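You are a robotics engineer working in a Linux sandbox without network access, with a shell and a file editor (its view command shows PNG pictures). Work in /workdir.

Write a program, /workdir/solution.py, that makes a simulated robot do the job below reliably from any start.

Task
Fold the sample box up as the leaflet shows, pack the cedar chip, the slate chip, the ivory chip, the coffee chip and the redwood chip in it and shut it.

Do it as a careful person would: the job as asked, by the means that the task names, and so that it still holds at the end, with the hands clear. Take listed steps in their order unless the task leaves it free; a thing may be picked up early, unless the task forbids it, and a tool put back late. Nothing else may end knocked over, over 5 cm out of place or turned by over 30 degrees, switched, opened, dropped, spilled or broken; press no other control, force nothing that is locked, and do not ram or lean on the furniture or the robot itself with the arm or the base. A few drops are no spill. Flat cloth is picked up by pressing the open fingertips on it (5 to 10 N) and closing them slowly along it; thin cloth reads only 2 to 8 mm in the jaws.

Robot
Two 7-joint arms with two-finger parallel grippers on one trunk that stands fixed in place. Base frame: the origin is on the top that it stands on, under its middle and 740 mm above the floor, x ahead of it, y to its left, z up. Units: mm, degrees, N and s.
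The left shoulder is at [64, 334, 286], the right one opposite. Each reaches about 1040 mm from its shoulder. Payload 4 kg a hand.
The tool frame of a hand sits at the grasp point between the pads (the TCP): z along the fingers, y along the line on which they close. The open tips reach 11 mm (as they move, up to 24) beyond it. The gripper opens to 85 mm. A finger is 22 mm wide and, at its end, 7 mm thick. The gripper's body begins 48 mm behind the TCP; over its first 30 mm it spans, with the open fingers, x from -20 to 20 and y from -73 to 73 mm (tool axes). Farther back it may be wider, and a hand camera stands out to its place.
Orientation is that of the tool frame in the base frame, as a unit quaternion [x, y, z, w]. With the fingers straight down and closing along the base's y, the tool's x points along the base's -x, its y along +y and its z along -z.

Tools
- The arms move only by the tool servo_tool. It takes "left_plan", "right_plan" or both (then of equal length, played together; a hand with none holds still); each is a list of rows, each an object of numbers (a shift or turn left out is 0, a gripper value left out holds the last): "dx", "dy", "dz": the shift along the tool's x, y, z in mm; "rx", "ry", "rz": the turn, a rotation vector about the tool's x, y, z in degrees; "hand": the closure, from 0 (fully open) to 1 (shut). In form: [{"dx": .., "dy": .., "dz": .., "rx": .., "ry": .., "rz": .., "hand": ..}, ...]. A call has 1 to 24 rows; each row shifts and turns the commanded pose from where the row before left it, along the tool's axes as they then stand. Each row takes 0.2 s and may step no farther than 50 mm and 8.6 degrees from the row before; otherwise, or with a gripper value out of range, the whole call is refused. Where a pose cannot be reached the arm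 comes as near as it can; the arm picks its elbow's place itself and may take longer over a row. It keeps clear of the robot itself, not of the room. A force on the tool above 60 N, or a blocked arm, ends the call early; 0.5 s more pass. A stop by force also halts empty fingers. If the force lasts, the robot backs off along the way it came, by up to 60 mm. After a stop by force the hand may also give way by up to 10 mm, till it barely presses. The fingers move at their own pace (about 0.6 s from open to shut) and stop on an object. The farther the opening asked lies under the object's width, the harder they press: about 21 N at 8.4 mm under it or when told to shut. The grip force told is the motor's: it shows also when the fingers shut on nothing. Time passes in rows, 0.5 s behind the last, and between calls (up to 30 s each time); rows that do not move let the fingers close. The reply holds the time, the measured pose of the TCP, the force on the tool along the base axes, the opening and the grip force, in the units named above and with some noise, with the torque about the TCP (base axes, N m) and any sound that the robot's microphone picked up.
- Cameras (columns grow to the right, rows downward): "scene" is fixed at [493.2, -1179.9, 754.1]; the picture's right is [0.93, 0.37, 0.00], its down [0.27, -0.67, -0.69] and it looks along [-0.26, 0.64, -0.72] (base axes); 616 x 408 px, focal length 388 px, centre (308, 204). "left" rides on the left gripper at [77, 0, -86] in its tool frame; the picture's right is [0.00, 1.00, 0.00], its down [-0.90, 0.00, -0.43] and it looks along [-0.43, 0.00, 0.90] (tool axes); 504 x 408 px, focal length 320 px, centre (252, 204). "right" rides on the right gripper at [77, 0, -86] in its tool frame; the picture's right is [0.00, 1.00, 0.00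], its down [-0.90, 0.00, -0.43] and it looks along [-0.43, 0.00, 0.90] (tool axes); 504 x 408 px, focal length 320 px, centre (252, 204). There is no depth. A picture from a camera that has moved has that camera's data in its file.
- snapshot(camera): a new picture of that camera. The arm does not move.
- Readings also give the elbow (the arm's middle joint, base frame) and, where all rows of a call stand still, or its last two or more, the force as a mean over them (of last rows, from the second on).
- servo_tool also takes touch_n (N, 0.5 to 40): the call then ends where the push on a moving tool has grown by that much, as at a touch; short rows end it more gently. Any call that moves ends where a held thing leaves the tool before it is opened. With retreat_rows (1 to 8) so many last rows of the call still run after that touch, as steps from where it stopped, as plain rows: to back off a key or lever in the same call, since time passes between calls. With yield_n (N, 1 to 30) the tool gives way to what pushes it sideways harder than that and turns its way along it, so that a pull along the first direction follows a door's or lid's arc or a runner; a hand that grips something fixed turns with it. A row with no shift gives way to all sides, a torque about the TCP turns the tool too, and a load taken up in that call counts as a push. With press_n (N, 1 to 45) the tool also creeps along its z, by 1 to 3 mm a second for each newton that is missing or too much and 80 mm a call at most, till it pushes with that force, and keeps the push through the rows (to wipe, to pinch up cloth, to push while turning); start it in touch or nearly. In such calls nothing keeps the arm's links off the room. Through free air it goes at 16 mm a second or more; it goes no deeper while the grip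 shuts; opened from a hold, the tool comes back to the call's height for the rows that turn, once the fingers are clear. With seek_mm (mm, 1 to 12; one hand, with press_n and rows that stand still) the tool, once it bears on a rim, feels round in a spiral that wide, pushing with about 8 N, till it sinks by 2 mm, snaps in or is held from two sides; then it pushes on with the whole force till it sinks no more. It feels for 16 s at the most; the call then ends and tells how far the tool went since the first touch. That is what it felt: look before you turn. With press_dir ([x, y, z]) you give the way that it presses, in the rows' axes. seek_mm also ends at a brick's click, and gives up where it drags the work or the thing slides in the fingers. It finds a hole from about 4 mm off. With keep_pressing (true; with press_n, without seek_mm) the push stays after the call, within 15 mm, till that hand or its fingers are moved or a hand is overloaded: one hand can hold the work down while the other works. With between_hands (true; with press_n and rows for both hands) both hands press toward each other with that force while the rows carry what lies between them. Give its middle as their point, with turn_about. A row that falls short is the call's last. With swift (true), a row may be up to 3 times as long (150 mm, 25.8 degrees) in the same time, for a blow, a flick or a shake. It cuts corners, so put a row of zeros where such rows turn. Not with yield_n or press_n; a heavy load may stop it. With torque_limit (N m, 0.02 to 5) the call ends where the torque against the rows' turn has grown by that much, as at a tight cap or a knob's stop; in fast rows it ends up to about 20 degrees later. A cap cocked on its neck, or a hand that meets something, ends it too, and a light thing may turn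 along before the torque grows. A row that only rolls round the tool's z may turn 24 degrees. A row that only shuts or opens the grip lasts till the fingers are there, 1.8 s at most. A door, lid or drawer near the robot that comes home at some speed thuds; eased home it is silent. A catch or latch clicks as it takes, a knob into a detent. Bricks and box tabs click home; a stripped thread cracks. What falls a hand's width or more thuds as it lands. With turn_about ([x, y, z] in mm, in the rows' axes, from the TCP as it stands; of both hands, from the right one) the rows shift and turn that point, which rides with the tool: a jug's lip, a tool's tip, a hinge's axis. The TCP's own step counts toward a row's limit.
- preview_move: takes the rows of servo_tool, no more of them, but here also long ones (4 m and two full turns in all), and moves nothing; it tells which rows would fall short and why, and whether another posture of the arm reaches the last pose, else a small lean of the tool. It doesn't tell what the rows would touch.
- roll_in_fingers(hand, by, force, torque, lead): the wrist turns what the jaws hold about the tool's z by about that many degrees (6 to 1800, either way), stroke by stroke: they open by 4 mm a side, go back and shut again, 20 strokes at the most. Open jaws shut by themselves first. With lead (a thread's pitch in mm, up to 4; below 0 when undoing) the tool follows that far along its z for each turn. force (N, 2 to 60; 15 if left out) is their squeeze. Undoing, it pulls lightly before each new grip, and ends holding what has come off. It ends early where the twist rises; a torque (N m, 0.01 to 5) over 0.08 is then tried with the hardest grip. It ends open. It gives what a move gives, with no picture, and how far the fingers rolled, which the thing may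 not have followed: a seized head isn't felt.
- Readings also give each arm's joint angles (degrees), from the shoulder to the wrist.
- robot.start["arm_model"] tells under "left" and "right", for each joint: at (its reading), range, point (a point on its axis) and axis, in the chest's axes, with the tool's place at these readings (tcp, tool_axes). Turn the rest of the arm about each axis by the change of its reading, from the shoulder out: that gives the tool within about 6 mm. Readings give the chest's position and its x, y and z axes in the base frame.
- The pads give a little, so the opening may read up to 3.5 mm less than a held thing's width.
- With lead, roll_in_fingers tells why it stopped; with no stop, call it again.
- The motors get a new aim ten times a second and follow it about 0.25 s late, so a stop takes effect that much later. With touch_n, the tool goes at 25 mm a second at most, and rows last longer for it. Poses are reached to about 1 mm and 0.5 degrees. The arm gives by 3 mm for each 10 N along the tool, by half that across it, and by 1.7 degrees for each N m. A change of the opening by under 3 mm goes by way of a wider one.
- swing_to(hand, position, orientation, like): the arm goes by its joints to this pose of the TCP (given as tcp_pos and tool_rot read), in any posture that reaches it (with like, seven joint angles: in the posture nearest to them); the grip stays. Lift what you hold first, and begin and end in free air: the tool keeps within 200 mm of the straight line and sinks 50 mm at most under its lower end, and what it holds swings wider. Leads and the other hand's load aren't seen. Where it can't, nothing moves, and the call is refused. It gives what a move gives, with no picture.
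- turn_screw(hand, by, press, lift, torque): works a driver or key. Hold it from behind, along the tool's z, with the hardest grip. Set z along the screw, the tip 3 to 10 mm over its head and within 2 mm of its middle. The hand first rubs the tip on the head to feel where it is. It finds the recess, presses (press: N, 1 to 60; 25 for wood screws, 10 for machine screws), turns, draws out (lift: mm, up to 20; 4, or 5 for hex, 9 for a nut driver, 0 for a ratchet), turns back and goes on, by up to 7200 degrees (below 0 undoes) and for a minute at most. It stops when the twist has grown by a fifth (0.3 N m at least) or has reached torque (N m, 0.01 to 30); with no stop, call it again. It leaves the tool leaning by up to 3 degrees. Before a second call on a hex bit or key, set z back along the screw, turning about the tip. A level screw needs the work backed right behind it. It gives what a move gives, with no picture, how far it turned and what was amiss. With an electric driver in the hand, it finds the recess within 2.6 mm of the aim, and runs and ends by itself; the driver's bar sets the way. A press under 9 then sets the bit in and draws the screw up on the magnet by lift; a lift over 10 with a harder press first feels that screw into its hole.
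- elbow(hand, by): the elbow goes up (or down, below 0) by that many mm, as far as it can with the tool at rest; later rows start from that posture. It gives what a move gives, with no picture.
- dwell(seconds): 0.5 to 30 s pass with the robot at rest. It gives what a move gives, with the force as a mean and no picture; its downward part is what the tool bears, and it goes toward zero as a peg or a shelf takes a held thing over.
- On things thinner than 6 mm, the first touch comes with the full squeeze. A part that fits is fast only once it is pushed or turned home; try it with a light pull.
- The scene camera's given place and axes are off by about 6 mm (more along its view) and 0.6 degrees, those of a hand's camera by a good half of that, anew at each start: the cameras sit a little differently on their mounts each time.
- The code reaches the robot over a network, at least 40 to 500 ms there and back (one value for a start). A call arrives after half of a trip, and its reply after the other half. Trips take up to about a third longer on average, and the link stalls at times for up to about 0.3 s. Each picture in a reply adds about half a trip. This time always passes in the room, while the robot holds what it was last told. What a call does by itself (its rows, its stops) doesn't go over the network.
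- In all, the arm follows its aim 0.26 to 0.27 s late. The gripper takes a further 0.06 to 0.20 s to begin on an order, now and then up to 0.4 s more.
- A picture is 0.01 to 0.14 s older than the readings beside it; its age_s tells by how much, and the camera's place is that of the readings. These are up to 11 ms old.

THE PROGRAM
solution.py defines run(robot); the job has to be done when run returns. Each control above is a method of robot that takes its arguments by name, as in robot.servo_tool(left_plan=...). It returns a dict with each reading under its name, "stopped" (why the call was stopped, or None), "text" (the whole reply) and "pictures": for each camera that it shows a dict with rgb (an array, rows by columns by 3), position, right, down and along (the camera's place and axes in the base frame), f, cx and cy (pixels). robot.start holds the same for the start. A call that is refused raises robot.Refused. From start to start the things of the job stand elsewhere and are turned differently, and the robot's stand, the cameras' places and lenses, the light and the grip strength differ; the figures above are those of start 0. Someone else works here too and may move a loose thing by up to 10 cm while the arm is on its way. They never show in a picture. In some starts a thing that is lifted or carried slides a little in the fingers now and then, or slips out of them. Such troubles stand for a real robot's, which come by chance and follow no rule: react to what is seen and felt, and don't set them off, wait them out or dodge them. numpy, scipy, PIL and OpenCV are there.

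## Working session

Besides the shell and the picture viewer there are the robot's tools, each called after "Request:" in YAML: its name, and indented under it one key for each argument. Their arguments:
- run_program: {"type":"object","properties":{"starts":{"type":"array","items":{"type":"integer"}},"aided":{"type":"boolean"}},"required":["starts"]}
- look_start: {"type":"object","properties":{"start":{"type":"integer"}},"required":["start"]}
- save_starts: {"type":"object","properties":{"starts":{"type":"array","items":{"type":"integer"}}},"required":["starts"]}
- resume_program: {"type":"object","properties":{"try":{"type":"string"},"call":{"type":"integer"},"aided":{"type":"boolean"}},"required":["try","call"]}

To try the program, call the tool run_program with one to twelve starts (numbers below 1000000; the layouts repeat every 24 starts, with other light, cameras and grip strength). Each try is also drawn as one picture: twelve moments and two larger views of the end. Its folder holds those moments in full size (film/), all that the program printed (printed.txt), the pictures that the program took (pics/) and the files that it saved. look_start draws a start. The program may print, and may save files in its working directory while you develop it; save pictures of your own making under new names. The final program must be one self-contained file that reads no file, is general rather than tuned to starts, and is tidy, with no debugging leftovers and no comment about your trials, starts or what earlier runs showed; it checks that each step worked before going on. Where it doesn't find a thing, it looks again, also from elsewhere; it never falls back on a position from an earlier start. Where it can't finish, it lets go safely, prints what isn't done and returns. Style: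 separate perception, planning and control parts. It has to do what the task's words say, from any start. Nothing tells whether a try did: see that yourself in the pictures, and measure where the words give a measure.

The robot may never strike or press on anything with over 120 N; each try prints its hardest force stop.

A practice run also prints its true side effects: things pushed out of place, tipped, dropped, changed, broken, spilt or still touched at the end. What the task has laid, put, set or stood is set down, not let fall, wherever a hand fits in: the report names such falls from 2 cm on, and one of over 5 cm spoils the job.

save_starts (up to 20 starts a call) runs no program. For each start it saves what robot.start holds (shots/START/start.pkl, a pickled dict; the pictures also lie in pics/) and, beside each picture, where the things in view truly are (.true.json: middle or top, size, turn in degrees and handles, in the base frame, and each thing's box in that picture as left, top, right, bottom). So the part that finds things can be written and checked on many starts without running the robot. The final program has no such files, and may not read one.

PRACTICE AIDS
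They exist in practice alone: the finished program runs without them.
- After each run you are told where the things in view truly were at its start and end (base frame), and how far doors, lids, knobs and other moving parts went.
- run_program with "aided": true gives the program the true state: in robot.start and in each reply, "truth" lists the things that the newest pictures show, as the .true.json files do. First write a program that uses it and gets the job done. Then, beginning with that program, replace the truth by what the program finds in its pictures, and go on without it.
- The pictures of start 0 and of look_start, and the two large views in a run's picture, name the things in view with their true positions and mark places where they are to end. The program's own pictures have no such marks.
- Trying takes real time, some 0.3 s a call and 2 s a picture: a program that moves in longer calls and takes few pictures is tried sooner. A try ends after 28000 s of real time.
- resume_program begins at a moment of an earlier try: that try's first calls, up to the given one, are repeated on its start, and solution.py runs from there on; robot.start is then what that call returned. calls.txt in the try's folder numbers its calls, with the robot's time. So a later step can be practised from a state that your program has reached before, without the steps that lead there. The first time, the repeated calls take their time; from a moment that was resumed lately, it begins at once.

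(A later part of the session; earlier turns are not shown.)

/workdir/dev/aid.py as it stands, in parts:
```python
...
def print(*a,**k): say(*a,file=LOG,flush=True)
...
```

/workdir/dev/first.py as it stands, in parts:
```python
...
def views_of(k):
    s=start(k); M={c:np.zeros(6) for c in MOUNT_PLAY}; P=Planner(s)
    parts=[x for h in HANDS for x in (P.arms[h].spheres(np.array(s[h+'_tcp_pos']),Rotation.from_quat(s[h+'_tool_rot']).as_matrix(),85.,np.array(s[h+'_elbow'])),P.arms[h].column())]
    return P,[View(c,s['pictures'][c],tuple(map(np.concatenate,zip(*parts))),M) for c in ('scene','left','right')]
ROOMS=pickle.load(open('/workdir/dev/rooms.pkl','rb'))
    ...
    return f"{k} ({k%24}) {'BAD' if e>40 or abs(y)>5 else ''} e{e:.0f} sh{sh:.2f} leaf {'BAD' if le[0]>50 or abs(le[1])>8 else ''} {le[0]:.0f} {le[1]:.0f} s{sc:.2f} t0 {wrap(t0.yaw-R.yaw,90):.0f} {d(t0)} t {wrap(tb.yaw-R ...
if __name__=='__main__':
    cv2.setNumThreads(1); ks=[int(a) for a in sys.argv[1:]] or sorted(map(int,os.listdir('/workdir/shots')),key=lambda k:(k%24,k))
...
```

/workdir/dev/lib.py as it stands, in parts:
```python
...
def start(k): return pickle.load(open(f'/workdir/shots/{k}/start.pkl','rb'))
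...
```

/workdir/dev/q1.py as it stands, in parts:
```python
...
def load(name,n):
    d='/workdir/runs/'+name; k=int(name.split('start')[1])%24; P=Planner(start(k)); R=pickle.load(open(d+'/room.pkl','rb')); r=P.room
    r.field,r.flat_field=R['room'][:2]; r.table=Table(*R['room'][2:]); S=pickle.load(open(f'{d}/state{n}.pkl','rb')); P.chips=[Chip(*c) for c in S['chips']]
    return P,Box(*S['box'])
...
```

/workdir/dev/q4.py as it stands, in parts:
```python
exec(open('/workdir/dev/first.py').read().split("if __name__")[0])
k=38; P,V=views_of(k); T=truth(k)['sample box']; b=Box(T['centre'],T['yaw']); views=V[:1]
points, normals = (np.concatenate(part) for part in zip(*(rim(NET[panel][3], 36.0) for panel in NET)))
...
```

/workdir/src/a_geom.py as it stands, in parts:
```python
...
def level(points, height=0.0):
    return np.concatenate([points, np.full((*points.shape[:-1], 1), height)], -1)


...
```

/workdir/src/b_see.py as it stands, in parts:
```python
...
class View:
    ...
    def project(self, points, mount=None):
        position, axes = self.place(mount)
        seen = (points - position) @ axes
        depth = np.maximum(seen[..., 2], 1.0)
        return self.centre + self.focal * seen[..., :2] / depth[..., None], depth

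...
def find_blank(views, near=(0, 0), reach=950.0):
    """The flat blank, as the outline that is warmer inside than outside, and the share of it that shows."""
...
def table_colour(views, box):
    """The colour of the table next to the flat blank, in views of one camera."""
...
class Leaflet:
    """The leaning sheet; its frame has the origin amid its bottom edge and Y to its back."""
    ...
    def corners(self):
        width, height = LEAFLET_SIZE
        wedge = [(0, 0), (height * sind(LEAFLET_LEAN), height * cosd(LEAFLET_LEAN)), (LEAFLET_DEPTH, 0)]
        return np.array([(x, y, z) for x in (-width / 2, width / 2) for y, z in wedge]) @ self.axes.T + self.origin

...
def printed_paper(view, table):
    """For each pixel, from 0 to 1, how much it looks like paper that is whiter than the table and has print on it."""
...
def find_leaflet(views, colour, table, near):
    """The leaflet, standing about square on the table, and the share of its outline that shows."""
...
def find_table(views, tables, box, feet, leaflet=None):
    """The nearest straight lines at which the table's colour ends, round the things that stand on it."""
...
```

```bash
cd /workdir && sed -n 1,330p src/c_plan.py
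```

```text
# ======================================================================================
# Planning
# ======================================================================================
# A pose is (position of the TCP, orientation, opening); a body is (centres, radii) of spheres;
# a block is (middle, axes, half sizes).

HANDS = ("left", "right")
UPPER_ARM, FOREARM, WRIST = 420.8, 314.3, 309.5
OPEN = 85.3
HAND_RADII = np.r_[np.repeat([9, 11, 16, 16, 16, 21, 26], 2), 41, 41, 41, 41, 47, 50, 27, 26]
FINGERTIPS = 4
LINKS = slice(len(HAND_RADII), None)


def other(hand):
    return HANDS[1 - HANDS.index(hand)]


def fingers(tip, rot, width=0.0):
    """The pose that puts the point between the fingertips at `tip`."""
    return tip - rot[:, 2] * tip_reach(width), rot, width


def shifted(pose, shift):
    return pose[0] + shift, *pose[1:]


def lifted(pose, height):
    return shifted(pose, UP * height)


def opened(pose, width):
    return pose[0], pose[1], width


def stack(poses):
    return tuple(np.array(part) for part in zip(*poses))


def hand_spheres(p, rot, width):
    """Centres of the spheres that cover a hand, beginning with the fingertips."""
    width = np.asarray(width, float)
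    y, tip, k = width / 2, tip_reach(width), width / OPEN
    finger = [(0, y + 4, tip - 9), (0, y + 6, tip - 26), (0, y + 18, tip - 49), (0, 36 + 26 * k, -42 - 13 * k),
              (0, 47 + 10 * k, -60 - 20 * k), (0, 18, -68), (58, 18, -152)]
    own = [(x, sign * y, z) for x, y, z in finger for sign in (1, -1)]
    own += [(0, 0, z) for z in (-120, -155, -190, -225, -265, -WRIST)] + [(-43, 0, -103), (80, 0, -100)]
    own = np.stack([value + 0 * width for centre in own for value in centre], -1).reshape(*width.shape, -1, 3)
    return p[..., None, :] + own @ np.swapaxes(rot, -1, -2)


def block_gap(centres, radii, blocks, reach=30.0):
    """Least gap between spheres (..., sphere, xyz) and blocks; gaps beyond `reach` are not told apart."""
    radii = np.broadcast_to(radii, centres.shape[:-1])
    gaps = np.full(radii.shape, reach)
    low = centres[..., 2] - radii < reach + max((middle[2] + abs(axes[2]) @ half for middle, axes, half in blocks), default=0)
    near, least = centres[low], np.inf
    for middle, axes, half in blocks:
        outside = np.maximum(abs((near - middle) @ axes) - half, 0)
        least = np.minimum(least, np.einsum("ij,ij->i", outside, outside))
    gaps[low] = np.minimum(np.sqrt(least) - radii[low], reach)
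    return gaps.min(-1)


def body_gap(centres, radii, body):
    """Least gap between spheres (..., sphere, xyz) and a body."""
    flat = centres.reshape(-1, 3)
    squared = dot(flat, flat)[:, None] + dot(body[0], body[0]) - 2 * flat @ body[0].T
    gaps = (np.sqrt(np.maximum(squared, 0)) - body[1]).min(1)
    return (gaps.reshape(centres.shape[:-1]) - radii).min(-1)


def hand_margin(centres, plates, touching):
    """Clearance of a hand from the table and the card; with `touching` the fingertips are left out."""
    part = slice(FINGERTIPS * touching, len(HAND_RADII))
    centres, radii = centres[..., part, :], HAND_RADII[part]
    return 3 * np.minimum((centres[..., 2] - radii).min(-1) - 5, block_gap(centres, radii, plates) - 10 * (not touching))


def key_poses(poses, count):
    """Indices of the path's ends and of those of its poses that differ most."""
    shapes = hand_spheres(*stack(poses))
    apart, picks = np.linalg.norm(shapes[:, None] - shapes, axis=-1).max(-1), {0, len(poses) - 1}
    while len(picks) < min(count, len(poses)):
        picks.add(int(np.where(np.isin(range(len(poses)), list(picks)), -1, apart[list(picks)].min(0)).argmax()))
    return sorted(picks)


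class Arm:
    """Reach and shape of one arm with its elbow up, for many tool poses at once."""

    def __init__(self, start, hand):
        model, chest = start["arm_model"][hand], np.array(start["chest position"])
        self.points, self.axes, self.zero = chest + model["point"], unit(model["axis"]), np.array(model["at"])
        self.tcp, self.tool = chest + model["tcp"], np.array(model["tool_axes"]).T
        self.shoulder = np.array([*self.points[0, :2], self.points[1, 2]])
        self.foot = self.shoulder * [1, 1, 0]
        rot, picture = Rotation.from_quat(start[hand + "_tool_rot"]).as_matrix(), start["pictures"][hand]
        self.lens, self.gaze = (np.array(picture["position"]) - start[hand + "_tcp_pos"]) @ rot, picture["along"] @ rot

    def forward(self, joints):
        """Tool pose, Jacobian (m, rad) and elbow at these joint angles."""
        turns = Rotation.from_rotvec(self.axes * (joints - self.zero)[:, None], degrees=True).as_matrix()
        rot, shift, axes, points = np.eye(3), np.zeros(3), [], []
        for own, axis, point in zip(turns, self.axes, self.points):
            axes.append(rot @ axis)
            points.append(rot @ point + shift)
            rot, shift = rot @ own, shift + rot @ (point - own @ point)
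        p = rot @ self.tcp + shift
        return p, rot @ self.tool, np.hstack([np.cross(axes, p - points) / 1000, axes]).T, points[3]

    def follow(self, joints, pose):
        """The joint angles and elbow with which the servo, moving the joints least, gets to a near pose."""
        for share in (0.5, 1.0, 1.0):
            p, rot, jacobian, _ = self.forward(joints)
            error = np.r_[(pose[0] - p) / 1000, Rotation.from_matrix(pose[1] @ rot.T).as_rotvec()] * share
            joints = joints + np.degrees(jacobian.T @ np.linalg.solve(jacobian @ jacobian.T + 1e-4 * np.eye(6), error))
        return joints, self.forward(joints)[3]

    def joints(self, pose):
        """The joint angles of the elbow-up posture."""
        elbow, wrist, (twist, bend, roll) = self.posture(*pose[:2])
        upper, fore, sign = unit(elbow - self.shoulder), unit(wrist - elbow), self.axes[0, 2]
        azimuth = bearing(wrist - self.shoulder)
        return np.array([sign * azimuth, np.degrees(np.arcsin(upper @ heading(azimuth))), 0,
                         np.degrees(np.arccos(upper @ fore)), -sign * twist, bend, -sign * roll])

    def posture(self, p, rot):
        """Elbow, wrist and the wrist's three joint angles."""
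        z = rot[..., 2]
        wrist = p - WRIST * z
        span = np.linalg.norm(wrist - self.shoulder, axis=-1, keepdims=True)
        u = (wrist - self.shoulder) / span
        across = unit(np.cross(UP, u))
        along = np.minimum((UPPER_ARM ** 2 - FOREARM ** 2 + span ** 2) / (2 * span), UPPER_ARM)
        elbow = self.shoulder + along * u + np.sqrt(UPPER_ARM ** 2 - along ** 2) * np.cross(u, across)
        fore = unit(wrist - elbow)
        bend_axis = unit(np.cross(fore, z))
        zero = np.cross(z, bend_axis)
        twist = np.arctan2(dot(np.cross(across, bend_axis), fore), dot(across, bend_axis))
        bend = np.arccos(np.clip(dot(fore, z), -1, 1))
        roll = np.arctan2(dot(np.cross(zero, rot[..., 0]), z), dot(zero, rot[..., 0]))
        return elbow, wrist, np.degrees([twist, bend, roll])

    def slack(self, p, rot):
        """How far each pose is from the arm's limits, in mm or half degrees; below 0 it is out of reach."""
        _, wrist, (twist, bend, roll) = self.posture(p, rot)
        arm = wrist - self.shoulder
        span = np.linalg.norm(arm, axis=-1)
        return np.min([span - 262, 718 - span, np.hypot(arm[..., 0], arm[..., 1]) - 150,
                       2 * (140 - abs(twist)), bend - 18, 2 * (113 - bend), 2 * (168 - abs(roll)),
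                       2 * (165 - abs(bearing(arm)))], axis=0)

    def spheres(self, p, rot, width, elbow=None):
        """Centres (..., sphere, xyz) and radii of the spheres that cover the hand and the arm."""
        elbow, wrist = self.posture(p, rot)[0] if elbow is None else elbow, p - WRIST * rot[..., 2]
        links = [wrist + (elbow - wrist) * t for t in (0.2, 0.4, 0.6, 0.8, 1.0)]
        links += [elbow + (self.shoulder - elbow) * t for t in (0.2, 0.4, 0.6)]
        return (np.concatenate([hand_spheres(p, rot, width), np.stack(links, -2)], -2),
                np.r_[HAND_RADII, 52, 55, 58, 62, 68, 66, 62, 58])

    def column(self):
        return np.array([self.foot + UP * z for z in np.arange(20, 341, 40)]), np.full(9, 55.0)

    def encode(self, pose):
        """Coordinates in which a straight line between two reachable poses stays reachable."""
        p, rot = pose[:2]
        _, wrist, (_, _, roll) = self.posture(p, rot)
        arm = wrist - self.shoulder
        z = turn(UP, -bearing(arm)) @ rot[:, 2]
        lean = unit(z[:2]) * np.degrees(np.arccos(np.clip(-z[2], -1, 1)))
        return np.array([bearing(arm), np.hypot(*arm[:2]), p[2], *lean, roll])

    def decode(self, q):
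        azimuth, radius, height, lean, roll = q[:, 0], q[:, 1], q[:, 2], q[:, 3:5], q[:, 5]
        tilt = np.linalg.norm(lean, axis=1)
        swing = Rotation.from_rotvec(np.outer(azimuth, UP), degrees=True)
        z = swing.apply(np.column_stack([unit(lean) * sind(tilt)[:, None], -cosd(tilt)]))
        p = self.foot + swing.apply(np.outer(radius, [1, 0, 0])) + WRIST * z
        p[:, 2] = height
        x = unit(np.cross(swing.apply([0, 1, 0]), z))
        rot = np.stack([x, np.cross(z, x), z], -1)
        extra = roll - self.posture(p, rot)[2][2]
        return p, rot @ Rotation.from_rotvec(np.outer(extra, UP), degrees=True).as_matrix()


class Room:
    """The distance to the things that stand round the work, on a grid.

    Without a leaflet nothing is known, and the arms are kept high; without `clutter` all the table may be taken.
    A wall is assumed behind the leaflet, and other furniture with things on it past the table's ends.
    """

    LOW, HIGH, CELL = np.array([-700, -1300, -20]), np.array([1100, 1300, 900]), 20.0
    UNKNOWN_HEIGHT = 300.0

    def __init__(self, feet, leaflet=None, table=None, clutter=None):
        grid = lattice(self.LOW, self.HIGH, self.CELL)
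        ground, z = grid[:, :, :1, :2], grid[..., 2]

        def upright(apart, height):
            return np.where(apart > 0, np.hypot(apart, np.maximum(z - height, 0)), np.maximum(apart, z - height))

        bases = [upright(np.linalg.norm(ground - foot[:2], axis=-1) - np.interp(z, [200, 250], [47, 62]), 335) for foot in feet]
        pole = np.hypot(grid[..., 0] + 0.29 * np.maximum(z - 110, 0), grid[..., 1]) - np.interp(z, [110, 900], [18, 60])
        bracket = np.linalg.norm(np.maximum(abs(grid - [-22, 0, 98]) - [92, 26, 12], 0), axis=-1)
        gaps = [upright(np.linalg.norm(ground, axis=-1) - 48, 88), pole, bracket]
        if leaflet is None:
            gaps.append(z - self.UNKNOWN_HEIGHT)
        else:
            faces = ConvexHull(leaflet.corners()).equations
            gaps.append((grid @ faces[:, :3].T + faces[:, 3]).max(-1) - 12)
            back = np.argmax(table.normals @ leaflet.axes[:2, 1])
            wall = min(table.reaches[back], (leaflet.corners()[:, :2] @ table.normals[back]).max() + 30)
            beyond = np.roll(ground @ table.normals.T - table.reaches, -back, -1)
            past_end = np.maximum(beyond[..., 1], beyond[..., 3])
            gaps += [wall - grid[..., :2] @ table.normals[back], upright(90 - past_end, 120),
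                     upright(np.maximum(-10 - past_end, -beyond[..., 2]), 10)]
            if clutter is None:
                gaps.append(z - CLUTTER_HEIGHT)
            elif len(clutter):
                gaps.append(np.minimum(KDTree(clutter).query(grid, distance_upper_bound=150)[0], 150) - 10)
        self.table, self.field = table, np.min(gaps + bases, axis=0).astype(np.float32)
        self.flat_field = np.min(gaps + [np.maximum(base, 8) for base in bases], axis=0).astype(np.float32)

    def gap(self, points, card=False):
        """The distance to the nearest thing; `card` that lies flat just passes under the arms' bases."""
        cells = np.moveaxis((points - self.LOW) / self.CELL, -1, 0)
        gaps = ndimage.map_coordinates(self.field, cells, order=1, mode="nearest")
        if card:
            flat = (points[..., 2] < CARD + 1) & (gaps < 8)
            gaps[flat] = ndimage.map_coordinates(self.flat_field, cells[:, flat], order=1, mode="nearest")
        return gaps


class Part:
    """The variants in which one hand can do its part of a step, as key poses in the box's frame.

    `path(box, *variant)` gives the stretches of poses, `cost` rates a variant, `footing` names a point that must
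    be over the table, and `avoid` lists (state of the box, panels) that the hand has to keep off.
    With `allowed`, only those variants are kept, and none at all if none keeps off the panels.
    `errand` holds, for each variant, spheres in the room that the hand fills on its way, and that the box must leave free.
    """

    errand = None

    def __init__(self, shape, path, variants, cost, avoid=(), footing=None, keys=9, panel=None, allowed=None):
        variants, self.panel = list(variants), panel
        paths = [[pose for stretch in path(shape, *variant) for pose in stretch] for variant in variants]
        picks = key_poses(paths[0], keys)
        p, rot, width = stack([stack([poses[k] for k in picks]) for poses in paths])
        self.path, self.plates = path, [plate for state, panels in avoid for plate in state.plates(panels)]
        margin = hand_margin(hand_spheres(p, rot, width), self.plates, True).min(1)
        keep = np.flatnonzero(margin >= min(margin.max(), 0) if allowed is None else allowed & (margin >= -3))
        self.variants, self.poses = np.array(variants, float)[keep], (p[keep], rot[keep], width[keep])
        self.costs = np.array([cost(*variant) for variant in self.variants]) + 0.5 * np.maximum(12 - margin[keep], 0)
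        self.footing = level(np.reshape([footing(*variant) if footing else (0, 0) for variant in self.variants], (-1, 2)))


class Step:
    """What one or two hands do to the box, the states it goes through, and where it needs the table.

    `together` rates the two hands' variants as a pair; `then` is a step that has to follow at the same place.
    """

    def __init__(self, parts, states=(), footing=((0, 0),), together=None, hands=HANDS, then=None):
        self.parts, self.together, self.hands, self.then = parts, together, hands, then
        self.footing = level(np.array(footing, float))
        self.swept = np.concatenate([state.edge_points() for state in states]) if states else None
        self.plates = [plate for state in states for plate in state.plates()]


class Share:
    """One hand's chosen variant of a part."""

    def __init__(self, hand, part, index):
        self.hand, self.part, self.index, self.variant = hand, part, index, part.variants[index]

    def path(self, box):
        return self.part.path(box, *self.variant)

    def poses(self, box):
        return [pose for stretch in self.path(box) for pose in stretch]


def placed_blocks(box, blocks):
    return [(box.origin + box.axes @ middle, box.axes @ axes, half) for middle, axes, half in blocks]


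class Planner:
    """Picks poses, paths and places for the box that the arms reach without touching anything unasked."""

    def __init__(self, start):
        self.arms = {hand: Arm(start, hand) for hand in HANDS}
        self.feet = [arm.foot for arm in self.arms.values()]
        self.room, self.chips = Room(self.feet), []
        self.rng = np.random.default_rng(0)

    @contextlib.contextmanager
    def only(self, chips):
        """Plans for a while as if there were no other chips."""
        everything, self.chips = self.chips, list(chips)
        try:
            yield
        finally:
            self.chips = everything

    def body(self, hand, poses):
        centres, radii = self.arms[hand].spheres(*stack(poses))
        return centres.reshape(-1, 3), np.tile(radii, len(poses))

    def arm_margin(self, hand, poses, blocks, body=None):
        """The least of reach and clearances from the room, blocks and a body; below 0 a pose is not usable."""
        arm = self.arms[hand]
        centres, radii = arm.spheres(*poses)
        margins = [arm.slack(*poses[:2]), (self.room.gap(centres) - radii).min(-1) - 10, 2 * block_gap(centres, radii, blocks)]
        return np.min(margins + ([body_gap(centres, radii, body) - 15] if body else []), axis=0)

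    def margin(self, hand, poses, plates, body=None, touching=False):
        """As arm_margin, with the chips as blocks and the table and the card's plates besides."""
        centres, radii = self.arms[hand].spheres(*poses)
        return np.min([self.arm_margin(hand, poses, [chip.block for chip in self.chips], body),
                       hand_margin(centres, plates, touching), block_gap(centres[..., LINKS, :], radii[LINKS], plates) - 10], axis=0)

    # ---- free moves ------------------------------------------------------------------

    def route(self, hand, start, goal, plates, body, load=0.0):
        """Poses along a free path between two poses in free air, for a hand whose load, of some radius, stays over the table."""
```

```bash
cd /workdir && sed -n 330,603p src/c_plan.py; cat src/d_ctl.py
```

```text
        """Poses along a free path between two poses in free air, for a hand whose load, of some radius, stays over the table."""
        arm, width, scale = self.arms[hand], max(start[2], goal[2]), np.array([7, 1, 1, 5, 5, 4])
        ends = np.array([arm.encode(start), arm.encode(goal)])

        def margin(q):
            p, rot = arm.decode(q)
            margins = [self.margin(hand, (p, rot, width), plates, body), self.room.gap(p) - load, block_gap(p[:, None], load, plates)]
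            return np.min(margins + ([self.room.table.depth(p) - load] if load else []), axis=0)

        def line(u, v):
            return np.linspace(u, v, int(np.linalg.norm((v - u) * scale) / 25) + 2)[1:]

        def along(stops):
            return np.concatenate([line(u, v) for u, v in itertools.pairwise(stops)])

        def detours():
            yield ends
            for height in (150, 220, 300, 380):
                yield [ends[0], *np.where(np.arange(6) == 2, np.maximum(ends, height), ends), ends[1]]
            share, spread = np.clip(self.rng.uniform(-0.5, 1.5, (3000, 1)), 0, 1), self.rng.uniform(0.1, 1, (3000, 1))
            nodes = ends[0] + share * (ends[1] - ends[0]) + self.rng.normal(size=(3000, 6)) * spread * [30, 130, 130, 20, 20, 40]
            nodes[:, 2] = ends[:, 2].min() + abs(nodes[:, 2] - ends[:, 2].min())
            nodes = np.concatenate([ends, nodes[margin(nodes) >= need + 4]])
            lengths, neighbours = KDTree(nodes * scale).query(nodes * scale, min(25, len(nodes)))
            graph = np.zeros((len(nodes), len(nodes)), np.float32)
            np.put_along_axis(graph, neighbours, lengths + 60, 1)
            graph = sparse.csr_matrix(np.maximum(graph, graph.T))
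            for _ in range(150):
                previous, chain = dijkstra(graph, indices=1, return_predecessors=True)[1], [0]
                while previous[chain[-1]] >= 0:
                    chain.append(previous[chain[-1]])
                if chain[-1] != 1:
                    return
                yield nodes[chain]
                for u, v in itertools.pairwise(chain):
                    if margin(line(nodes[u], nodes[v])).min() < need:
                        graph[u, v] = graph[v, u] = np.inf

        need = min(0.0, margin(ends).min() - 3)
        for q in map(along, detours()):
            if margin(q).min() >= need:
                return [(*pose, goal[2]) for pose in zip(*arm.decode(q))][:-1] + [goal]
        raise Trouble(f"no free path for the {hand} hand")

    def waiting_poses(self, hand, now, plates, body):
        """Poses on its own side in which an idle hand is well out of the way, nearest first."""
        arm = self.arms[hand]
        q = np.array([(azimuth * np.sign(arm.foot[1]), radius, height, 0, 0, 0) for azimuth in range(-30, 121, 15)
                      for radius in (320, 420, 520) for height in (240, 340, 440)], float)
        p, rot = arm.decode(q)
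        margin = np.minimum(self.margin(hand, (p, rot, now[2]), plates), body_gap(*arm.spheres(p, rot, now[2]), body) - 50)
        costs = np.linalg.norm(p - now[0], axis=1) + 15 * np.maximum(25 - margin, 0)
        return [(p[k], rot[k], now[2]) for k in np.argsort(costs) if margin[k] > -25]

    def lookouts(self, hand, target, way, distance, width, plates):
        """(Cost, pose) from which the hand's camera sees the target about along `way`, best first."""
        arm = self.arms[hand]
        rot = np.array([turn(heading(azimuth), lean) @ tool_frame(-UP, heading(roll)) for roll in range(0, 360, 20)
                        for lean, azimuth in [(0, 0), *itertools.product((15, 30, 45), range(0, 360, 30))]] * 3)
        distances = np.repeat([distance, distance + 70, distance + 150], len(rot) // 3)
        gaze = rot @ unit(arm.gaze + [0.08, 0, 0])
        p = target - gaze * distances[:, None] - rot @ arm.lens
        margin = self.margin(hand, (p, rot, width), plates)
        costs = (np.degrees(np.arccos(np.clip(gaze @ unit(way), -1, 1))) + 40 * (1 + rot[:, 2, 2])
                 + 0.12 * (distances - distance) + np.maximum(20 - margin, 0))
        return [(costs[k], (p[k], rot[k], width)) for k in np.argsort(costs) if margin[k] >= 5]

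    def survey_spots(self, box):
        """Points spread over the table round the blank, in the order of a short tour."""
        table = self.room.table
        spots = lattice((-960, -960), (960, 960), 40).reshape(-1, 2) @ turn(UP, table.yaw)[:2, :2].T + box.origin[:2]
        spots = level(spots[(table.depth(spots) > 110) & (np.linalg.norm(spots - box.origin[:2], axis=1) < 700)])
        spots, tour = spots[self.room.gap(spots + UP * 200) > 35], [box.point([0, 200, 0]), box.origin]
        while len(spots := spots[np.linalg.norm(spots[:, None] - np.array(tour), axis=-1).min(1) > 235]):
            tour.append(spots[np.argmin(np.linalg.norm(spots - tour[-1], axis=1))])
        return tour[2:]

    def picks(self, hand, chip, plates):
        """For each grip with which the hand can take the chip or set it down, the least cost and the turn for it."""
        variants, ways = list(itertools.product(CHIP_GRIPS, (0, 180))), {}
        with self.only(neighbour for neighbour in self.chips if neighbour is not chip):
            margins = np.min([self.margin(hand, stack([chip_pose(chip, *variant, height) for variant in variants]),
                                          plates, touching=True) for height in (5, 45, HOVER)], axis=0)
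        for (grip, turned), margin in zip(variants, margins):
            if margin >= 0:
                ways[grip] = min(ways.get(grip, (np.inf, 0)), (abs(np.array(grip)) @ [0.3, 0.4, 8] + max(12 - margin, 0), turned))
        return ways

    def store(self, chip, plates, busy):
        """The hand, grip, new place and turn with which to set a chip aside, away from the `busy` points."""
        spots = level(lattice(chip.centre[:2] - 640, chip.centre[:2] + 640, 40).reshape(-1, 2), CHIP[2] / 2)
        taken = np.array([known.centre for known in self.chips])
        apart = KDTree(busy).query(spots)[0]
        free = ((self.room.table.depth(spots) > 70) & (self.room.gap(spots) > 75) & (apart > 75)
                & (KDTree(taken).query(spots)[0] > 105) & (block_gap(spots[:, None], 50.0, plates) > 25))
        costs = 0.03 * np.linalg.norm(spots - chip.centre, axis=1) - 0.1 * np.minimum(apart, 220)
        picks, choices = {hand: self.picks(hand, chip, plates) for hand in HANDS}, []
        for cost, spot in sorted(zip(costs[free], spots[free]), key=lambda entry: entry[0])[:30]:
            for there in (Chip(spot, yaw) for yaw in (0, 60, 120)):
                sets = {hand: self.picks(hand, there, plates) for hand in HANDS}
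                later = sum(min([way[0] for way in ways.values()] + [25]) for ways in sets.values()) / 2
                choices += [(cost + later + picks[hand][grip][0] + sets[hand][grip][0], hand, grip, there, sets[hand][grip][1])
                            for hand in HANDS for grip in picks[hand].keys() & sets[hand].keys()]
        if not choices:
            raise Trouble("there is no place to set a chip aside")
        return min(choices, key=lambda choice: choice[0])[1:]

    # ---- steps on the box ------------------------------------------------------------

    def usable(self, hand, part, box, most):
        """Indices, costs and spheres of the variants of a part that the hand can do where the box lies."""
        arm = self.arms[hand]
        index = np.flatnonzero(self.room.table.depth(box.origin + part.footing @ box.axes.T) >= 25)
        for keys in (-1, slice(None)):
            p, rot = box.origin + part.poses[0][index, keys] @ box.axes.T, box.axes @ part.poses[1][index, keys]
            reached = (arm.slack(p, rot) >= 0).reshape(len(index), -1 if len(index) else 1).all(1)
            index, p, rot = index[reached], p[reached], rot[reached]
        some = np.unique(np.linspace(0, len(index) - 1, min(len(index), most)).astype(int))
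        index, poses = index[some], (p[some], rot[some], part.poses[2][index[some]])
        if not len(index):
            return index, index, None
        centres, radii = arm.spheres(*poses)
        margin = np.minimum(self.arm_margin(hand, poses, [chip.block for chip in self.chips]),
                            block_gap(centres[..., LINKS, :], radii[LINKS], placed_blocks(box, part.plates)) - 8).min(1)
        if part.errand is not None:
            margin = np.minimum(margin, hand_margin(part.errand[index], placed_blocks(box, part.plates), False).min(1))
        costs = part.costs[index] + 1.5 * np.maximum(16 - margin, 0)
        order = [k for k in np.argsort(costs) if margin[k] >= 0]
        return index[order], costs[order], (centres[order], radii)

    def box_gap(self, points):
        """Least gap between points of the card (..., point, xyz) and the room or a chip."""
        return np.minimum(self.room.gap(points, True).min(-1), block_gap(points, 0.0, [chip.block for chip in self.chips]))

    def assign(self, step, box, bound=np.inf):
        """The cost and the hands' shares of the best way to do a step where the box lies, if under `bound`."""
        room = self.room.table.depth(box.origin + step.footing @ box.axes.T).min()
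        if room >= 0 and step.swept is not None:
            room = min(room, self.box_gap(box.origin + step.swept @ box.axes.T) - 4)
        best, extra = (bound, None), 1.5 * max(12 - room, 0) if room >= 0 else np.inf
        if step.then and extra < bound:
            extra += self.assign(step.then, box, bound)[0]
        for hand in step.hands if extra < bound else ():
            index, costs, spheres = self.usable(hand, step.parts[0], box, 150)
            if not len(index) or costs[0] + extra >= best[0]:
                continue
            if len(step.parts) == 1:
                best = costs[0] + extra, [Share(hand, step.parts[0], index[0])]
                continue
            helps, help_costs, help_spheres = self.usable(other(hand), step.parts[1], box, 400)
            for k in range(min(len(index), 14) if len(helps) else 0):
                first = Share(hand, step.parts[0], index[k])
                totals = extra + costs[k] + help_costs
                if step.together:
                    totals = totals + step.together(first.variant, step.parts[1].variants[helps].T)
                tried = [j for j in np.argsort(totals) if totals[j] < best[0]]
                tried = tried[::len(tried) // 40 + 1]
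                if tried:
                    body = spheres[0][k].reshape(-1, 3), np.tile(spheres[1], len(spheres[0][k]))
                    gaps = body_gap(help_spheres[0][tried], help_spheres[1], body).min(1)
                    totals = np.where(gaps >= 16, totals[tried] + np.maximum(26 - gaps, 0), np.inf)
                    if totals.min() < best[0]:
                        best = totals.min(), [first, Share(other(hand), step.parts[1], helps[tried[totals.argmin()]])]
        return best


class Moves:
    """The places to which the box can be slid, holding it in the ways that some parts offer."""

    TWIST, REGRIP = 10.0, 200.0

    def __init__(self, planner, box, parts, turning):
        self.planner, self.box, self.stride = planner, box, 40.0 if turning else 20.0
        shape = box.moved(0, 0, 0)
        self.points, self.balance = shape.edge_points(), np.array([shape.balance_point(), (0, 0, 0)])
        offsets = self.stride * np.arange(-14, 15)
        twists = self.TWIST * np.arange(360 // self.TWIST if turning else 1)
        grid = np.stack(np.meshgrid(offsets, offsets, twists, indexing="ij"), -1) + [*box.origin[:2], box.yaw]
        start = (14, 14, 0)
        gone = np.linalg.norm(wrap(grid - grid[start], np.array([1e6, 1e6, 360])) * [1, 1, 3], axis=-1)
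        floor = np.minimum(4.0, self.room(grid[start][None])[0] - 3 + 0.2 * np.maximum(gone - self.stride, 0))
        fits = self.support(grid) >= floor
        fits[fits] = self.room(grid[fits]) >= floor[fits]
        number = np.where(fits, np.cumsum(fits).reshape(fits.shape) - 1, -1)
        self.places, self.start = grid[fits], number[start]
        self.grips = [Share(hand, part, index) for hand in HANDS for part in parts for index in range(len(part.costs))]

        links = [(number[:-1], number[1:], self.stride), (number[:, :-1], number[:, 1:], self.stride),
                 (number, np.roll(number, 1, 2), 2.5 * self.TWIST)]
        a, b, length = np.concatenate([np.stack([u, v, 0 * u + cost], -1)[(u >= 0) & (v >= 0)] for u, v, cost in links]).T
        a, b, count, edges = a.astype(int), b.astype(int), len(self.places), []
        cramped = np.maximum(14 - self.room(self.places), 0)
        for layer, grip in enumerate(self.grips, 1):
            margin = self.reach(grip, self.places)
            held, both = np.flatnonzero(margin >= 0), (margin[a] >= 0) & (margin[b] >= 0)
            strain = 0.5 * cramped + 0.15 * np.maximum(12 - margin, 0)
            edges.append((a[both] + layer * count, b[both] + layer * count, (length * (1 + strain[a] + strain[b]))[both]))
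            edges.append((held, held + layer * count, (self.REGRIP / 2 + 4 * grip.part.costs[grip.index] + 30 * strain)[held]))
        tails, heads, weights = map(np.concatenate, zip(*edges))
        graph = sparse.csr_matrix((weights, (tails, heads)), shape=[(len(self.grips) + 1) * count] * 2)
        costs, self.previous = dijkstra(graph, directed=False, indices=self.start, return_predecessors=True)
        self.costs = costs[:count] / 50

    @staticmethod
    def frames(places):
        cos, sin, zero = cosd(places[..., 2]), sind(places[..., 2]), 0 * places[..., 2]
        axes = np.stack([cos, -sin, zero, sin, cos, zero, zero, zero, zero + 1], -1).reshape(*zero.shape, 3, 3)
        return level(places[..., :2])[..., None, :], axes

    def support(self, places):
        """How much farther the box could go towards the table's edge without tipping."""
        origin, axes = self.frames(places)
        return self.planner.room.table.depth(origin + self.balance @ np.swapaxes(axes, -1, -2)).min(-1) - 28

    def room(self, places):
        origin, axes = self.frames(places)
        return np.minimum(self.support(places), self.planner.box_gap(origin + self.points @ np.swapaxes(axes, -1, -2)))

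    def reach(self, grip, places):
        origin, axes = self.frames(places)
        p, rot, width = (part[grip.index] for part in grip.part.poses)
        p, rot = origin + p @ np.swapaxes(axes, -1, -2), axes[:, None] @ rot
        margin = self.planner.arms[grip.hand].slack(p, rot).min(1)
        ok = margin >= 0
        chips = [chip.block for chip in self.planner.chips]
        margin[ok] = self.planner.arm_margin(grip.hand, (p[ok], rot[ok], width), chips).min(1)
        return margin

    def best_place(self, steps, bound, patience=200):
        """The least cost under `bound` of one of the steps and the way there, and the place for it or None."""
        found, since = None, 0
        strides = np.round((self.places - self.places[self.start]) / [self.stride, self.stride, self.TWIST]).astype(int)
        coarse = (strides.sum(1) % 2 == 0) & (strides[:, 2] % 2 == 0)
        for group in (coarse, ~coarse):
            for place in sorted(np.flatnonzero(group & np.isfinite(self.costs)), key=self.costs.__getitem__):
                if self.costs[place] >= bound or since > patience:
                    break
                for step in steps:
                    cost, shares = self.planner.assign(step, self.box.moved(*self.places[place]), bound - self.costs[place])
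                    if shares:
                        bound, found = cost + self.costs[place], place
                since += found is not None
            if np.isfinite(bound):
                break
        return bound, found

    def legs(self, place):
        """The grips and, for each, the places (x, y, yaw) through which it takes the box to a place."""
        nodes = [place]
        while nodes[-1] != self.start:
            nodes.append(self.previous[nodes[-1]])
        legs = []
        for layer, run in itertools.groupby(nodes[::-1], lambda node: node // len(self.places)):
            if layer:
                places = self.places[np.array(list(run)) % len(self.places)]
                places[:, 2] = np.unwrap(places[:, 2], period=360)
                legs.append((self.grips[layer - 1], self.straightened(self.grips[layer - 1], places)))
        return legs

    def straightened(self, grip, places):
        """Closely spaced places along a path with its corners cut where that costs no clearance."""
        def line(u, v):
            return np.linspace(u, v, int(np.linalg.norm((v - u) * [1, 1, 3]) / 20) + 2)

        path, at = [places[:1]], 0
        while at < len(places) - 1:
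            for to in range(len(places) - 1, at, -1):
                cut, around = line(places[at], places[to]), places[at:to + 1]
                if to == at + 1 or (self.room(cut).min() >= min(self.room(around).min(), 14) - 2
                                    and self.reach(grip, cut).min() >= min(self.reach(grip, around).min(), 12) - 2):
                    break
            path.append(cut[1:])
            at = to
        return np.concatenate(path)


# ======================================================================================
# Control
# ======================================================================================

class Hands:
    """Turns poses into servo rows and keeps the latest readings."""

    def __init__(self, robot, planner):
        self.robot, self.planner, self.arms, self.reading = robot, planner, planner.arms, robot.start
        self.aim = {hand: self.pose(hand) for hand in HANDS}
        self.clicks = 0

    def note(self, reply):
        if "left_tcp_pos" in reply:
            self.reading = reply
        self.clicks += sum(line.count("click") for line in reply["text"].splitlines() if "heard" in line)
        return reply

    def pose(self, hand):
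        return (np.array(self.reading[hand + "_tcp_pos"], float),
                Rotation.from_quat(self.reading[hand + "_tool_rot"]).as_matrix(), self.width(hand))

    def body(self, hand):
        return self.arms[hand].spheres(*self.pose(hand), np.array(self.reading[hand + "_elbow"], float))

    def force(self, hand):
        return np.array(self.reading[hand + "_force"], float)

    def width(self, hand):
        return float(np.clip(self.reading[hand + "_width"], 0, OPEN))

    def holds(self, hand):
        """Whether the fingers press on something thicker than card."""
        return self.width(hand) > max(self.aim[hand][2] + 8, 15) and self.reading[hand + "_gripper_force"] > 5

    def picture(self, camera):
        return self.note(self.robot.snapshot(camera=camera))["pictures"][camera]

    def dwell(self, seconds):
        self.note(self.robot.dwell(seconds=seconds))

    def waypoints(self, paths, step):
        """Equally long paths, cut into poses that are one row apart."""
        last, points = dict(self.aim), []
        for poses in zip(*paths.values()):
            spins = [Rotation.from_matrix(last[hand][1].T @ pose[1]).as_rotvec(degrees=True) for hand, pose in zip(paths, poses)]
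            count = int(max(np.ceil(max(np.linalg.norm(pose[0] - last[hand][0]) / step, np.linalg.norm(spin) / 8.0, 1))
                            for hand, pose, spin in zip(paths, poses, spins)))
            for t in np.arange(1, count) / count:
                points.append({hand: (last[hand][0] * (1 - t) + pose[0] * t,
                                      last[hand][1] @ turn(spin, np.linalg.norm(spin) * t), last[hand][2])
                               for hand, pose, spin in zip(paths, poses, spins)})
            points.append(dict(zip(paths, poses)))
            last |= points[-1]
        return points

    def rows(self, hand, points):
        rows = []
        for (p, rot, _), (q, goal, width) in itertools.pairwise([self.aim[hand]] + [point[hand] for point in points]):
            values = [*(q - p) @ rot, *Rotation.from_matrix(rot.T @ goal).as_rotvec(degrees=True), np.clip(1 - width / OPEN, 0, 1)]
            rows.append(dict(zip(("dx", "dy", "dz", "rx", "ry", "rz", "hand"), map(float, values))))
        return rows

    def forecast(self, hand, points):
        """Row by row: how far the elbow strays from the planned posture, and the arm's gaps to the room and the other arm."""
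        arm, joints, body, rows = self.arms[hand], np.array(self.reading[hand + "_joint angles"]), self.body(other(hand)), []
        for pose in (point[hand] for point in points):
            joints, elbow = arm.follow(joints, pose)
            centres, radii = (part[LINKS] for part in arm.spheres(*pose, elbow))
            stray = np.linalg.norm(elbow - arm.posture(*pose[:2])[0]) + 100 * (joints[5] < 9 or abs(joints[6]) > 173)
            rows.append((stray, (self.planner.room.gap(centres) - radii).min(), body_gap(centres, radii, body)))
        return np.array(rows).T

    def rows_in_shape(self, hand, points, free):
        """Sees to it that the elbow is where the planner counts on it, and tells for how many rows it stays so."""
        for again in (False, True):
            stray, *gaps = self.forecast(hand, points[:24])
            amiss = (stray > (50 if free else 80)) | (stray > 15) & (np.min(gaps, 0) < 12)
            count = np.append(amiss, True).argmax()
            if count >= min(3, len(points)):
                return count
            if not again:
                self.reshape(hand) if free else self.note(self.robot.elbow(hand=hand, by=300))
        if gaps[0][:3].min() < -8 and stray[:3].max() > 15:
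            raise Trouble(f"the {hand} elbow would touch something")
        return 3

    def reshape(self, hand):
        """In free air, brings the arm to the planned posture."""
        p, rot, width = self.aim[hand]
        if self.reading[hand + "_joint angles"][5] < 0:
            p = p + UP * max(300 - p[2], 0)
        try:
            self.note(self.robot.swing_to(hand=hand, position=p.tolist(), like=self.arms[hand].joints((p, rot)).tolist(),
                                          orientation=Rotation.from_matrix(rot).as_quat().tolist()))
        except self.robot.Refused:
            self.note(self.robot.elbow(hand=hand, by=300))
        self.aim[hand] = opened(self.pose(hand), width)

    def settle(self, hand):
        """Reshapes the arm if it is not in the planned posture."""
        if self.forecast(hand, [self.aim])[0, 0] > 20:
            self.reshape(hand)

    def move(self, paths, step=45.0, holding=False, free=False, **options):
        """Runs one or both hands through their poses; True if a touch ended the move early."""
        points = self.waypoints(paths, step)
        while points:
            count = 24 if options else min(self.rows_in_shape(hand, points, free) for hand in paths)
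            batch = points[:count]
            reply = self.note(self.robot.servo_tool(**{hand + "_plan": self.rows(hand, batch) for hand in paths}, **options))
            stopped, points = reply["stopped"] or "", points[count:]
            self.aim |= batch[-1]
            if not (stopped or options or "out of reach" in reply["text"] or "short by" in reply["text"]):
                continue
            for hand in paths:
                self.resync(hand)
            if "left the tool" in stopped and not holding:
                row = re.search(r"row (\d+)", stopped)
                points = batch[int(row.group(1)) if row else count:] + points
            elif stopped and "touch_n" in options and "as much as was asked" in stopped:
                return True
            elif stopped or not options and max(np.linalg.norm(self.aim[hand][0] - batch[-1][hand][0]) for hand in paths) > 12:
                raise Trouble(f"the move of the {' and '.join(paths)} hand ended early: {stopped or 'out of reach'}")
            if points:
                points = self.waypoints({hand: [point[hand] for point in points] for hand in paths}, 48.0)
        return False

    def go(self, hand, poses, step=45.0, **options):
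        return self.move({hand: poses}, step, **options)

    def arrive(self, hand, poses, step=45.0, **options):
        """A move that ends in free air, where the reading tells the true aim."""
        self.go(hand, list(poses) + [poses[-1]] * 2, step, **options)
        self.aim[hand] = opened(self.pose(hand), poses[-1][2])

    def cruise(self, hand, poses, holding=False):
        """A move through free air that ends in the planned posture."""
        self.arrive(hand, poses, holding=holding, free=True)
        self.settle(hand)

    def resync(self, hand):
        """Takes the pose that the arm is told to hold from its measured pose and its give under load."""
        p, rot, _ = self.pose(hand)
        self.aim[hand] = p - rot @ (rot.T @ self.force(hand) * [0.15, 0.15, 0.35]), rot, self.aim[hand][2]

    def press(self, hand, force, rows=8, **options):
        """Pushes straight down with a set force."""
        self.go(hand, [self.aim[hand]] * rows, press_n=float(force),
                press_dir=[float(v) for v in -self.aim[hand][1][2]], **options)

    def lift(self, hand, height=70.0):
        """Eases off what the hand presses on and rises."""
        self.resync(hand)
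        self.arrive(hand, [lifted(self.aim[hand], up) for up in (6, 12, height)])
```

```bash
cd /workdir && cat dev/lib.py dev/q2.py; cat > dev/q2.py <<'EOF'
exec(open('/workdir/dev/first.py').read().split("if __name__")[0])
ims=[]
for k in map(int,sys.argv[1:]):
    P,V=views_of(k); b,sh=find_blank(V[:1]); c=table_colour(V[:1],b); t0=find_table(V[:1],[c],b,P.feet); L,sc=find_leaflet(V[:1],c,t0,b.origin)
    l=ROOMS[k%24]['leaf']; T=Leaflet(*l); im=start(k)['pictures']['scene']['rgb'][...,::-1].copy()
    for X,col in ((L,(0,0,255)),(T,(0,255,0))):
        uv=V[0].project(X.corners()[[0,1,4,3]])[0]; cv2.polylines(im,[uv.round().astype(np.int32)],True,col,1)
    cs=[np.linalg.solve(t0.normals[[i,(i+1)%4]],t0.reaches[[i,(i+1)%4]]) for i in range(4)]
    cv2.polylines(im,[V[0].project(level(np.array(cs)))[0].round().astype(np.int32)],True,(255,0,0),1)
    f=(printed_paper(V[0],c)*255).astype(np.uint8); cv2.putText(im,f'{k} {sc:.2f}',(5,20),0,0.6,(0,255,255),2)
    ims.append(np.hstack([im,np.dstack([f]*3)]))
cv2.imwrite('/tmp/q2.png',np.vstack(ims))
EOF
python dev/q2.py 138 140 102
```

```text
import pickle,json,sys,time,os,glob
for _f in ('a_geom','b_see','c_plan','c_steps'): exec(compile(open(f'/workdir/src/{_f}.py').read(),_f,'exec'))
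np.set_printoptions(precision=1,suppress=True,linewidth=200)
def start(k): return pickle.load(open(f'/workdir/shots/{k}/start.pkl','rb'))
def truth(k):
    T={}
    for c in ('scene','left','right'):
        t=json.load(open(f'/workdir/shots/{k}/pics/000_{c}.true.json')); t=t if isinstance(t,list) else t['things']
        T|={o['name']:o for o in t}
    return T
def draw(view,box=None,scale=2,rgb=None):
    im=np.exp(np.dstack([view.colours[...,0]-view.colours[...,2]/2-view.colours[...,1]/2,view.colours[...,0],view.colours[...,0]-view.colours[...,2]/2+view.colours[...,1]/2]))-6
    im=cv2.resize(np.clip(im,0,255).astype(np.uint8),None,fx=scale,fy=scale,interpolation=cv2.INTER_CUBIC)
    if box is not None:
        e=Edges(box,view)
        for uv,o,ev in zip(e.uv,e.outer,e.evidence()): cv2.circle(im,tuple(((uv*scale-.5)*8).astype(int)),9,((0,255,0) if o else (255,255,0)) if ev>0 else (0,0,255) if o else (255,0,255),-1,cv2.LINE_AA,3)
    return im
def load_views(packed,mounts):
    return [View(c,p|{'rgb':cv2.imdecode(p['rgb'],1)},b,mounts) for c,p,b in packed]
def sheet(ims,cols,path='pics/a.png',w=None):
    h=max(i.shape[0] for i in ims); W=max(i.shape[1] for i in ims)
    ims=[np.pad(i,((0,h-i.shape[0]),(0,W-i.shape[1]),(0,0))) for i in ims]; ims+=[ims[0]*0]*(-len(ims)%cols)
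    im=np.vstack([np.hstack(ims[i:i+cols]) for i in range(0,len(ims),cols)])
    if w: im=cv2.resize(im,None,fx=w/im.shape[1],fy=w/im.shape[1],interpolation=cv2.INTER_AREA)
    cv2.imwrite(path,im)
def plan_map(P,box,title='',boxes=(),sc=3.):
    flip=box.origin[1]>0; im=np.zeros((int(1500/sc),int(1100/sc),3),np.uint8); x0=-150 if flip else -350; y0=1150 if flip else 420
    px=lambda p:(int((p[0]-x0)/sc),int((y0-p[1])/sc))
    g=lattice((x0,y0-1500,10),(x0+1100,y0,10),sc)[:,::-1,0]; d=P.room.gap(g).T[:im.shape[0],:im.shape[1]]; im[d<0]=(0,90,0)
    tb=P.room.table; cv2.polylines(im,[np.array([px(np.linalg.solve(tb.normals[[i,(i+1)%4]],tb.reaches[[i,(i+1)%4]])) for i in range(4)])],True,(0,0,255),1)
    for b,c in [(x,(120,70,40)) for x in boxes]+[(box,(60,150,230))]:
        for n in NET: cv2.polylines(im,[np.array([px(p) for p in b.point(level(NET[n][3]),n)])],True,c,1)
    for c in P.chips: cv2.polylines(im,[np.array([px(c.centre+c.axes@(CHIP/2*[a,b,0])) for a,b in ((1,1),(1,-1),(-1,-1),(-1,1))])],True,(255,255,255),1)
    cv2.putText(im,str(title),(5,20),0,.6,(0,255,255),2); return im
exec(open('/workdir/dev/first.py').read().split("if __name__")[0])
ims=[]
for k in map(int,sys.argv[1:]):
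    P,V=views_of(k); T=truth(k)['sample box']; b=Box(T['centre'],T['yaw']); v=V[0]
    c=table_colour(V[:1],b); L,sc=find_leaflet(V[:1],[c],b.origin)
    im=start(k)['pictures']['scene']['rgb'][...,::-1].copy()
    co=v.project(L.corners())[0].astype(np.int32); cv2.polylines(im,[co[[0,1,4,3]]],True,(0,0,255),1); cv2.putText(im,f'{k} {sc:.2f}',(5,400),0,.8,(0,255,255),2)
    if k==38:
        bb,_=find_blank(V[:1])
        for n in NET: cv2.polylines(im,[v.project(bb.point(level(NET[n][3]),n))[0].astype(np.int32)],True,(255,0,0),1)
    ims.append(im)
sheet(ims,3)
```

View /tmp/q2.png

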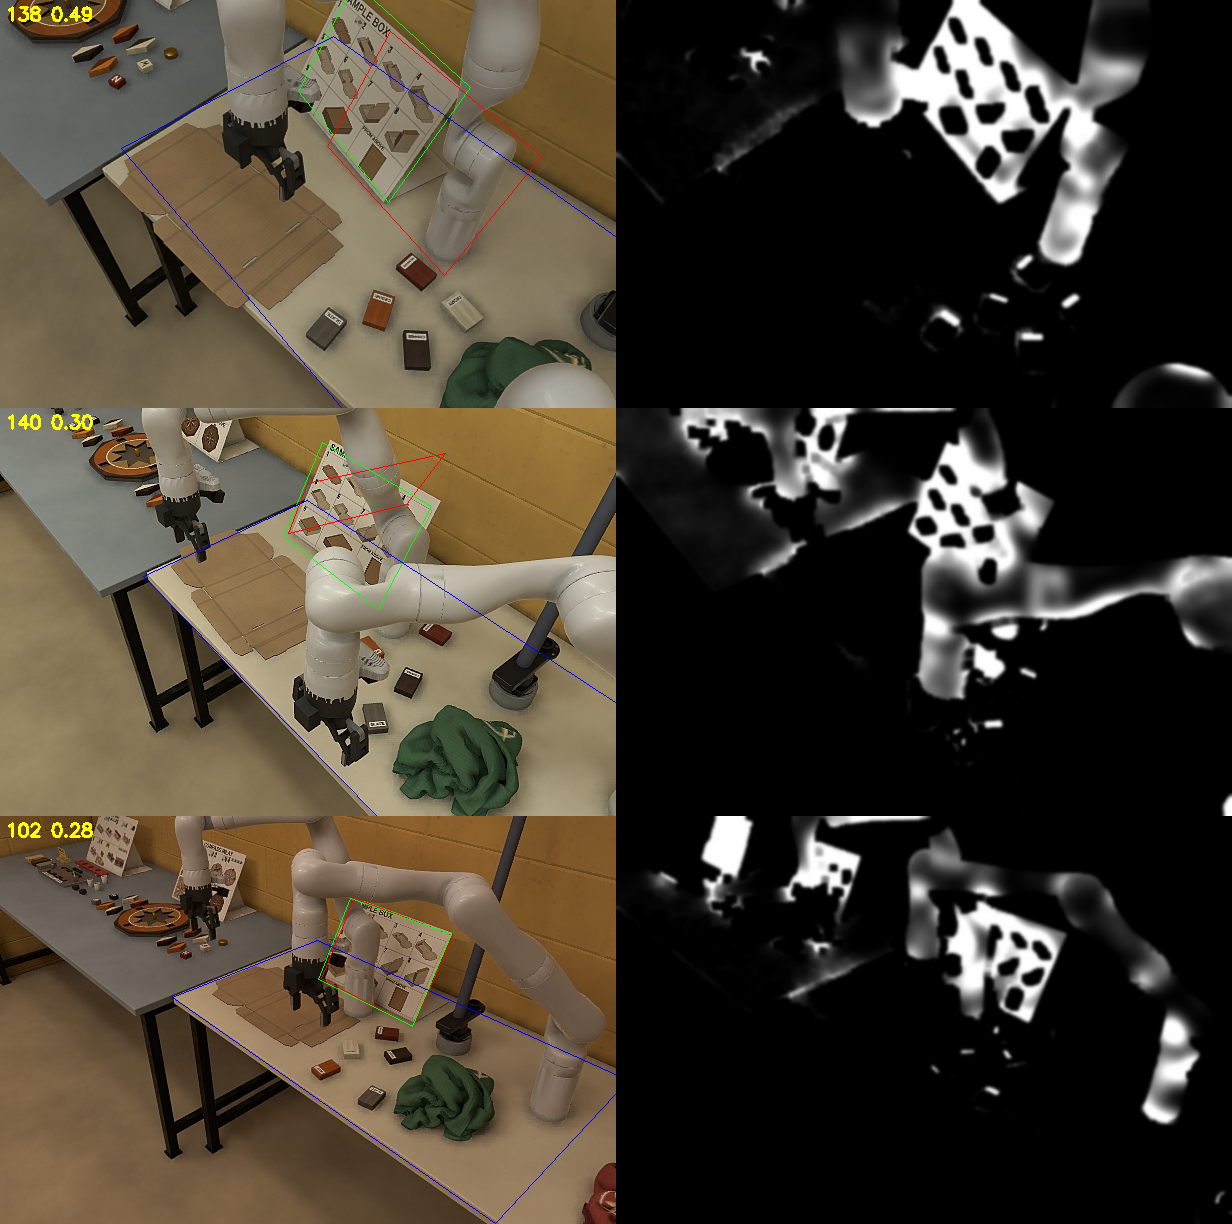

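```bash
cd /workdir && cat > dev/q3.py <<'EOF'
exec(open('/workdir/dev/first.py').read().split("if __name__")[0])
def prep(k):
    P,V=views_of(k); b,sh=find_blank(V[:1]); c=table_colour(V[:1],b); t0=find_table(V[:1],[c],b,P.feet)
    return k,(dict(V[0].mounts),b.origin,b.yaw,c,t0.yaw,t0.reaches)
if __name__=='__main__':
    cv2.setNumThreads(1); ks=sorted(map(int,os.listdir('/workdir/shots')),key=lambda k:(k%24,k))
    pickle.dump(dict(Pool(2).map(prep,ks)),open('dev/prep.pkl','wb'))
EOF
nproc; time python dev/q3.py; python - <<'EOF'
import pickle,numpy as np
R=pickle.load(open('/workdir/dev/rooms.pkl','rb'))
for k in range(24):
    l=R[k]['leaf']; print(k, np.round(l[0]), round((l[1]-R[k]['table'][0]+45)%90-45), end=' | ')
EOF
```

```text
2
0 [  53. -659.] -1 | 1 [  27. -696.] -19 | 2 [   9. -623.] -4 | 3 [  69. -690.] -5 | 4 [381. 645.] 8 | 5 [ -21. -523.] -11 | 6 [  -4. -365.] 2 | 7 [ -55. -419.] -12 | 8 [ -34. -581.] -3 | 9 [  43. -659.] 0 | 10 [ -53. -545.] -1 | 11 [ -37. -413.] -3 | 12 [ -23. -523.] -10 | 13 [  10. -520.] 1 | 14 [ 338. -433.] 10 | 15 [  -6. -617.] -7 | 16 [  56. -632.] -1 | 17 [387. 465.] -8 | 18 [  22. -699.] -17 | 19 [  22. -657.] -15 | 20 [  37. -603.] -1 | 21 [  -4. -481.] 7 | 22 [ 357. -489.] 0 | 23 [ -35. -576.] -9 | 
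real	2m15.827s
user	4m21.850s
sys	0m0.947s
```

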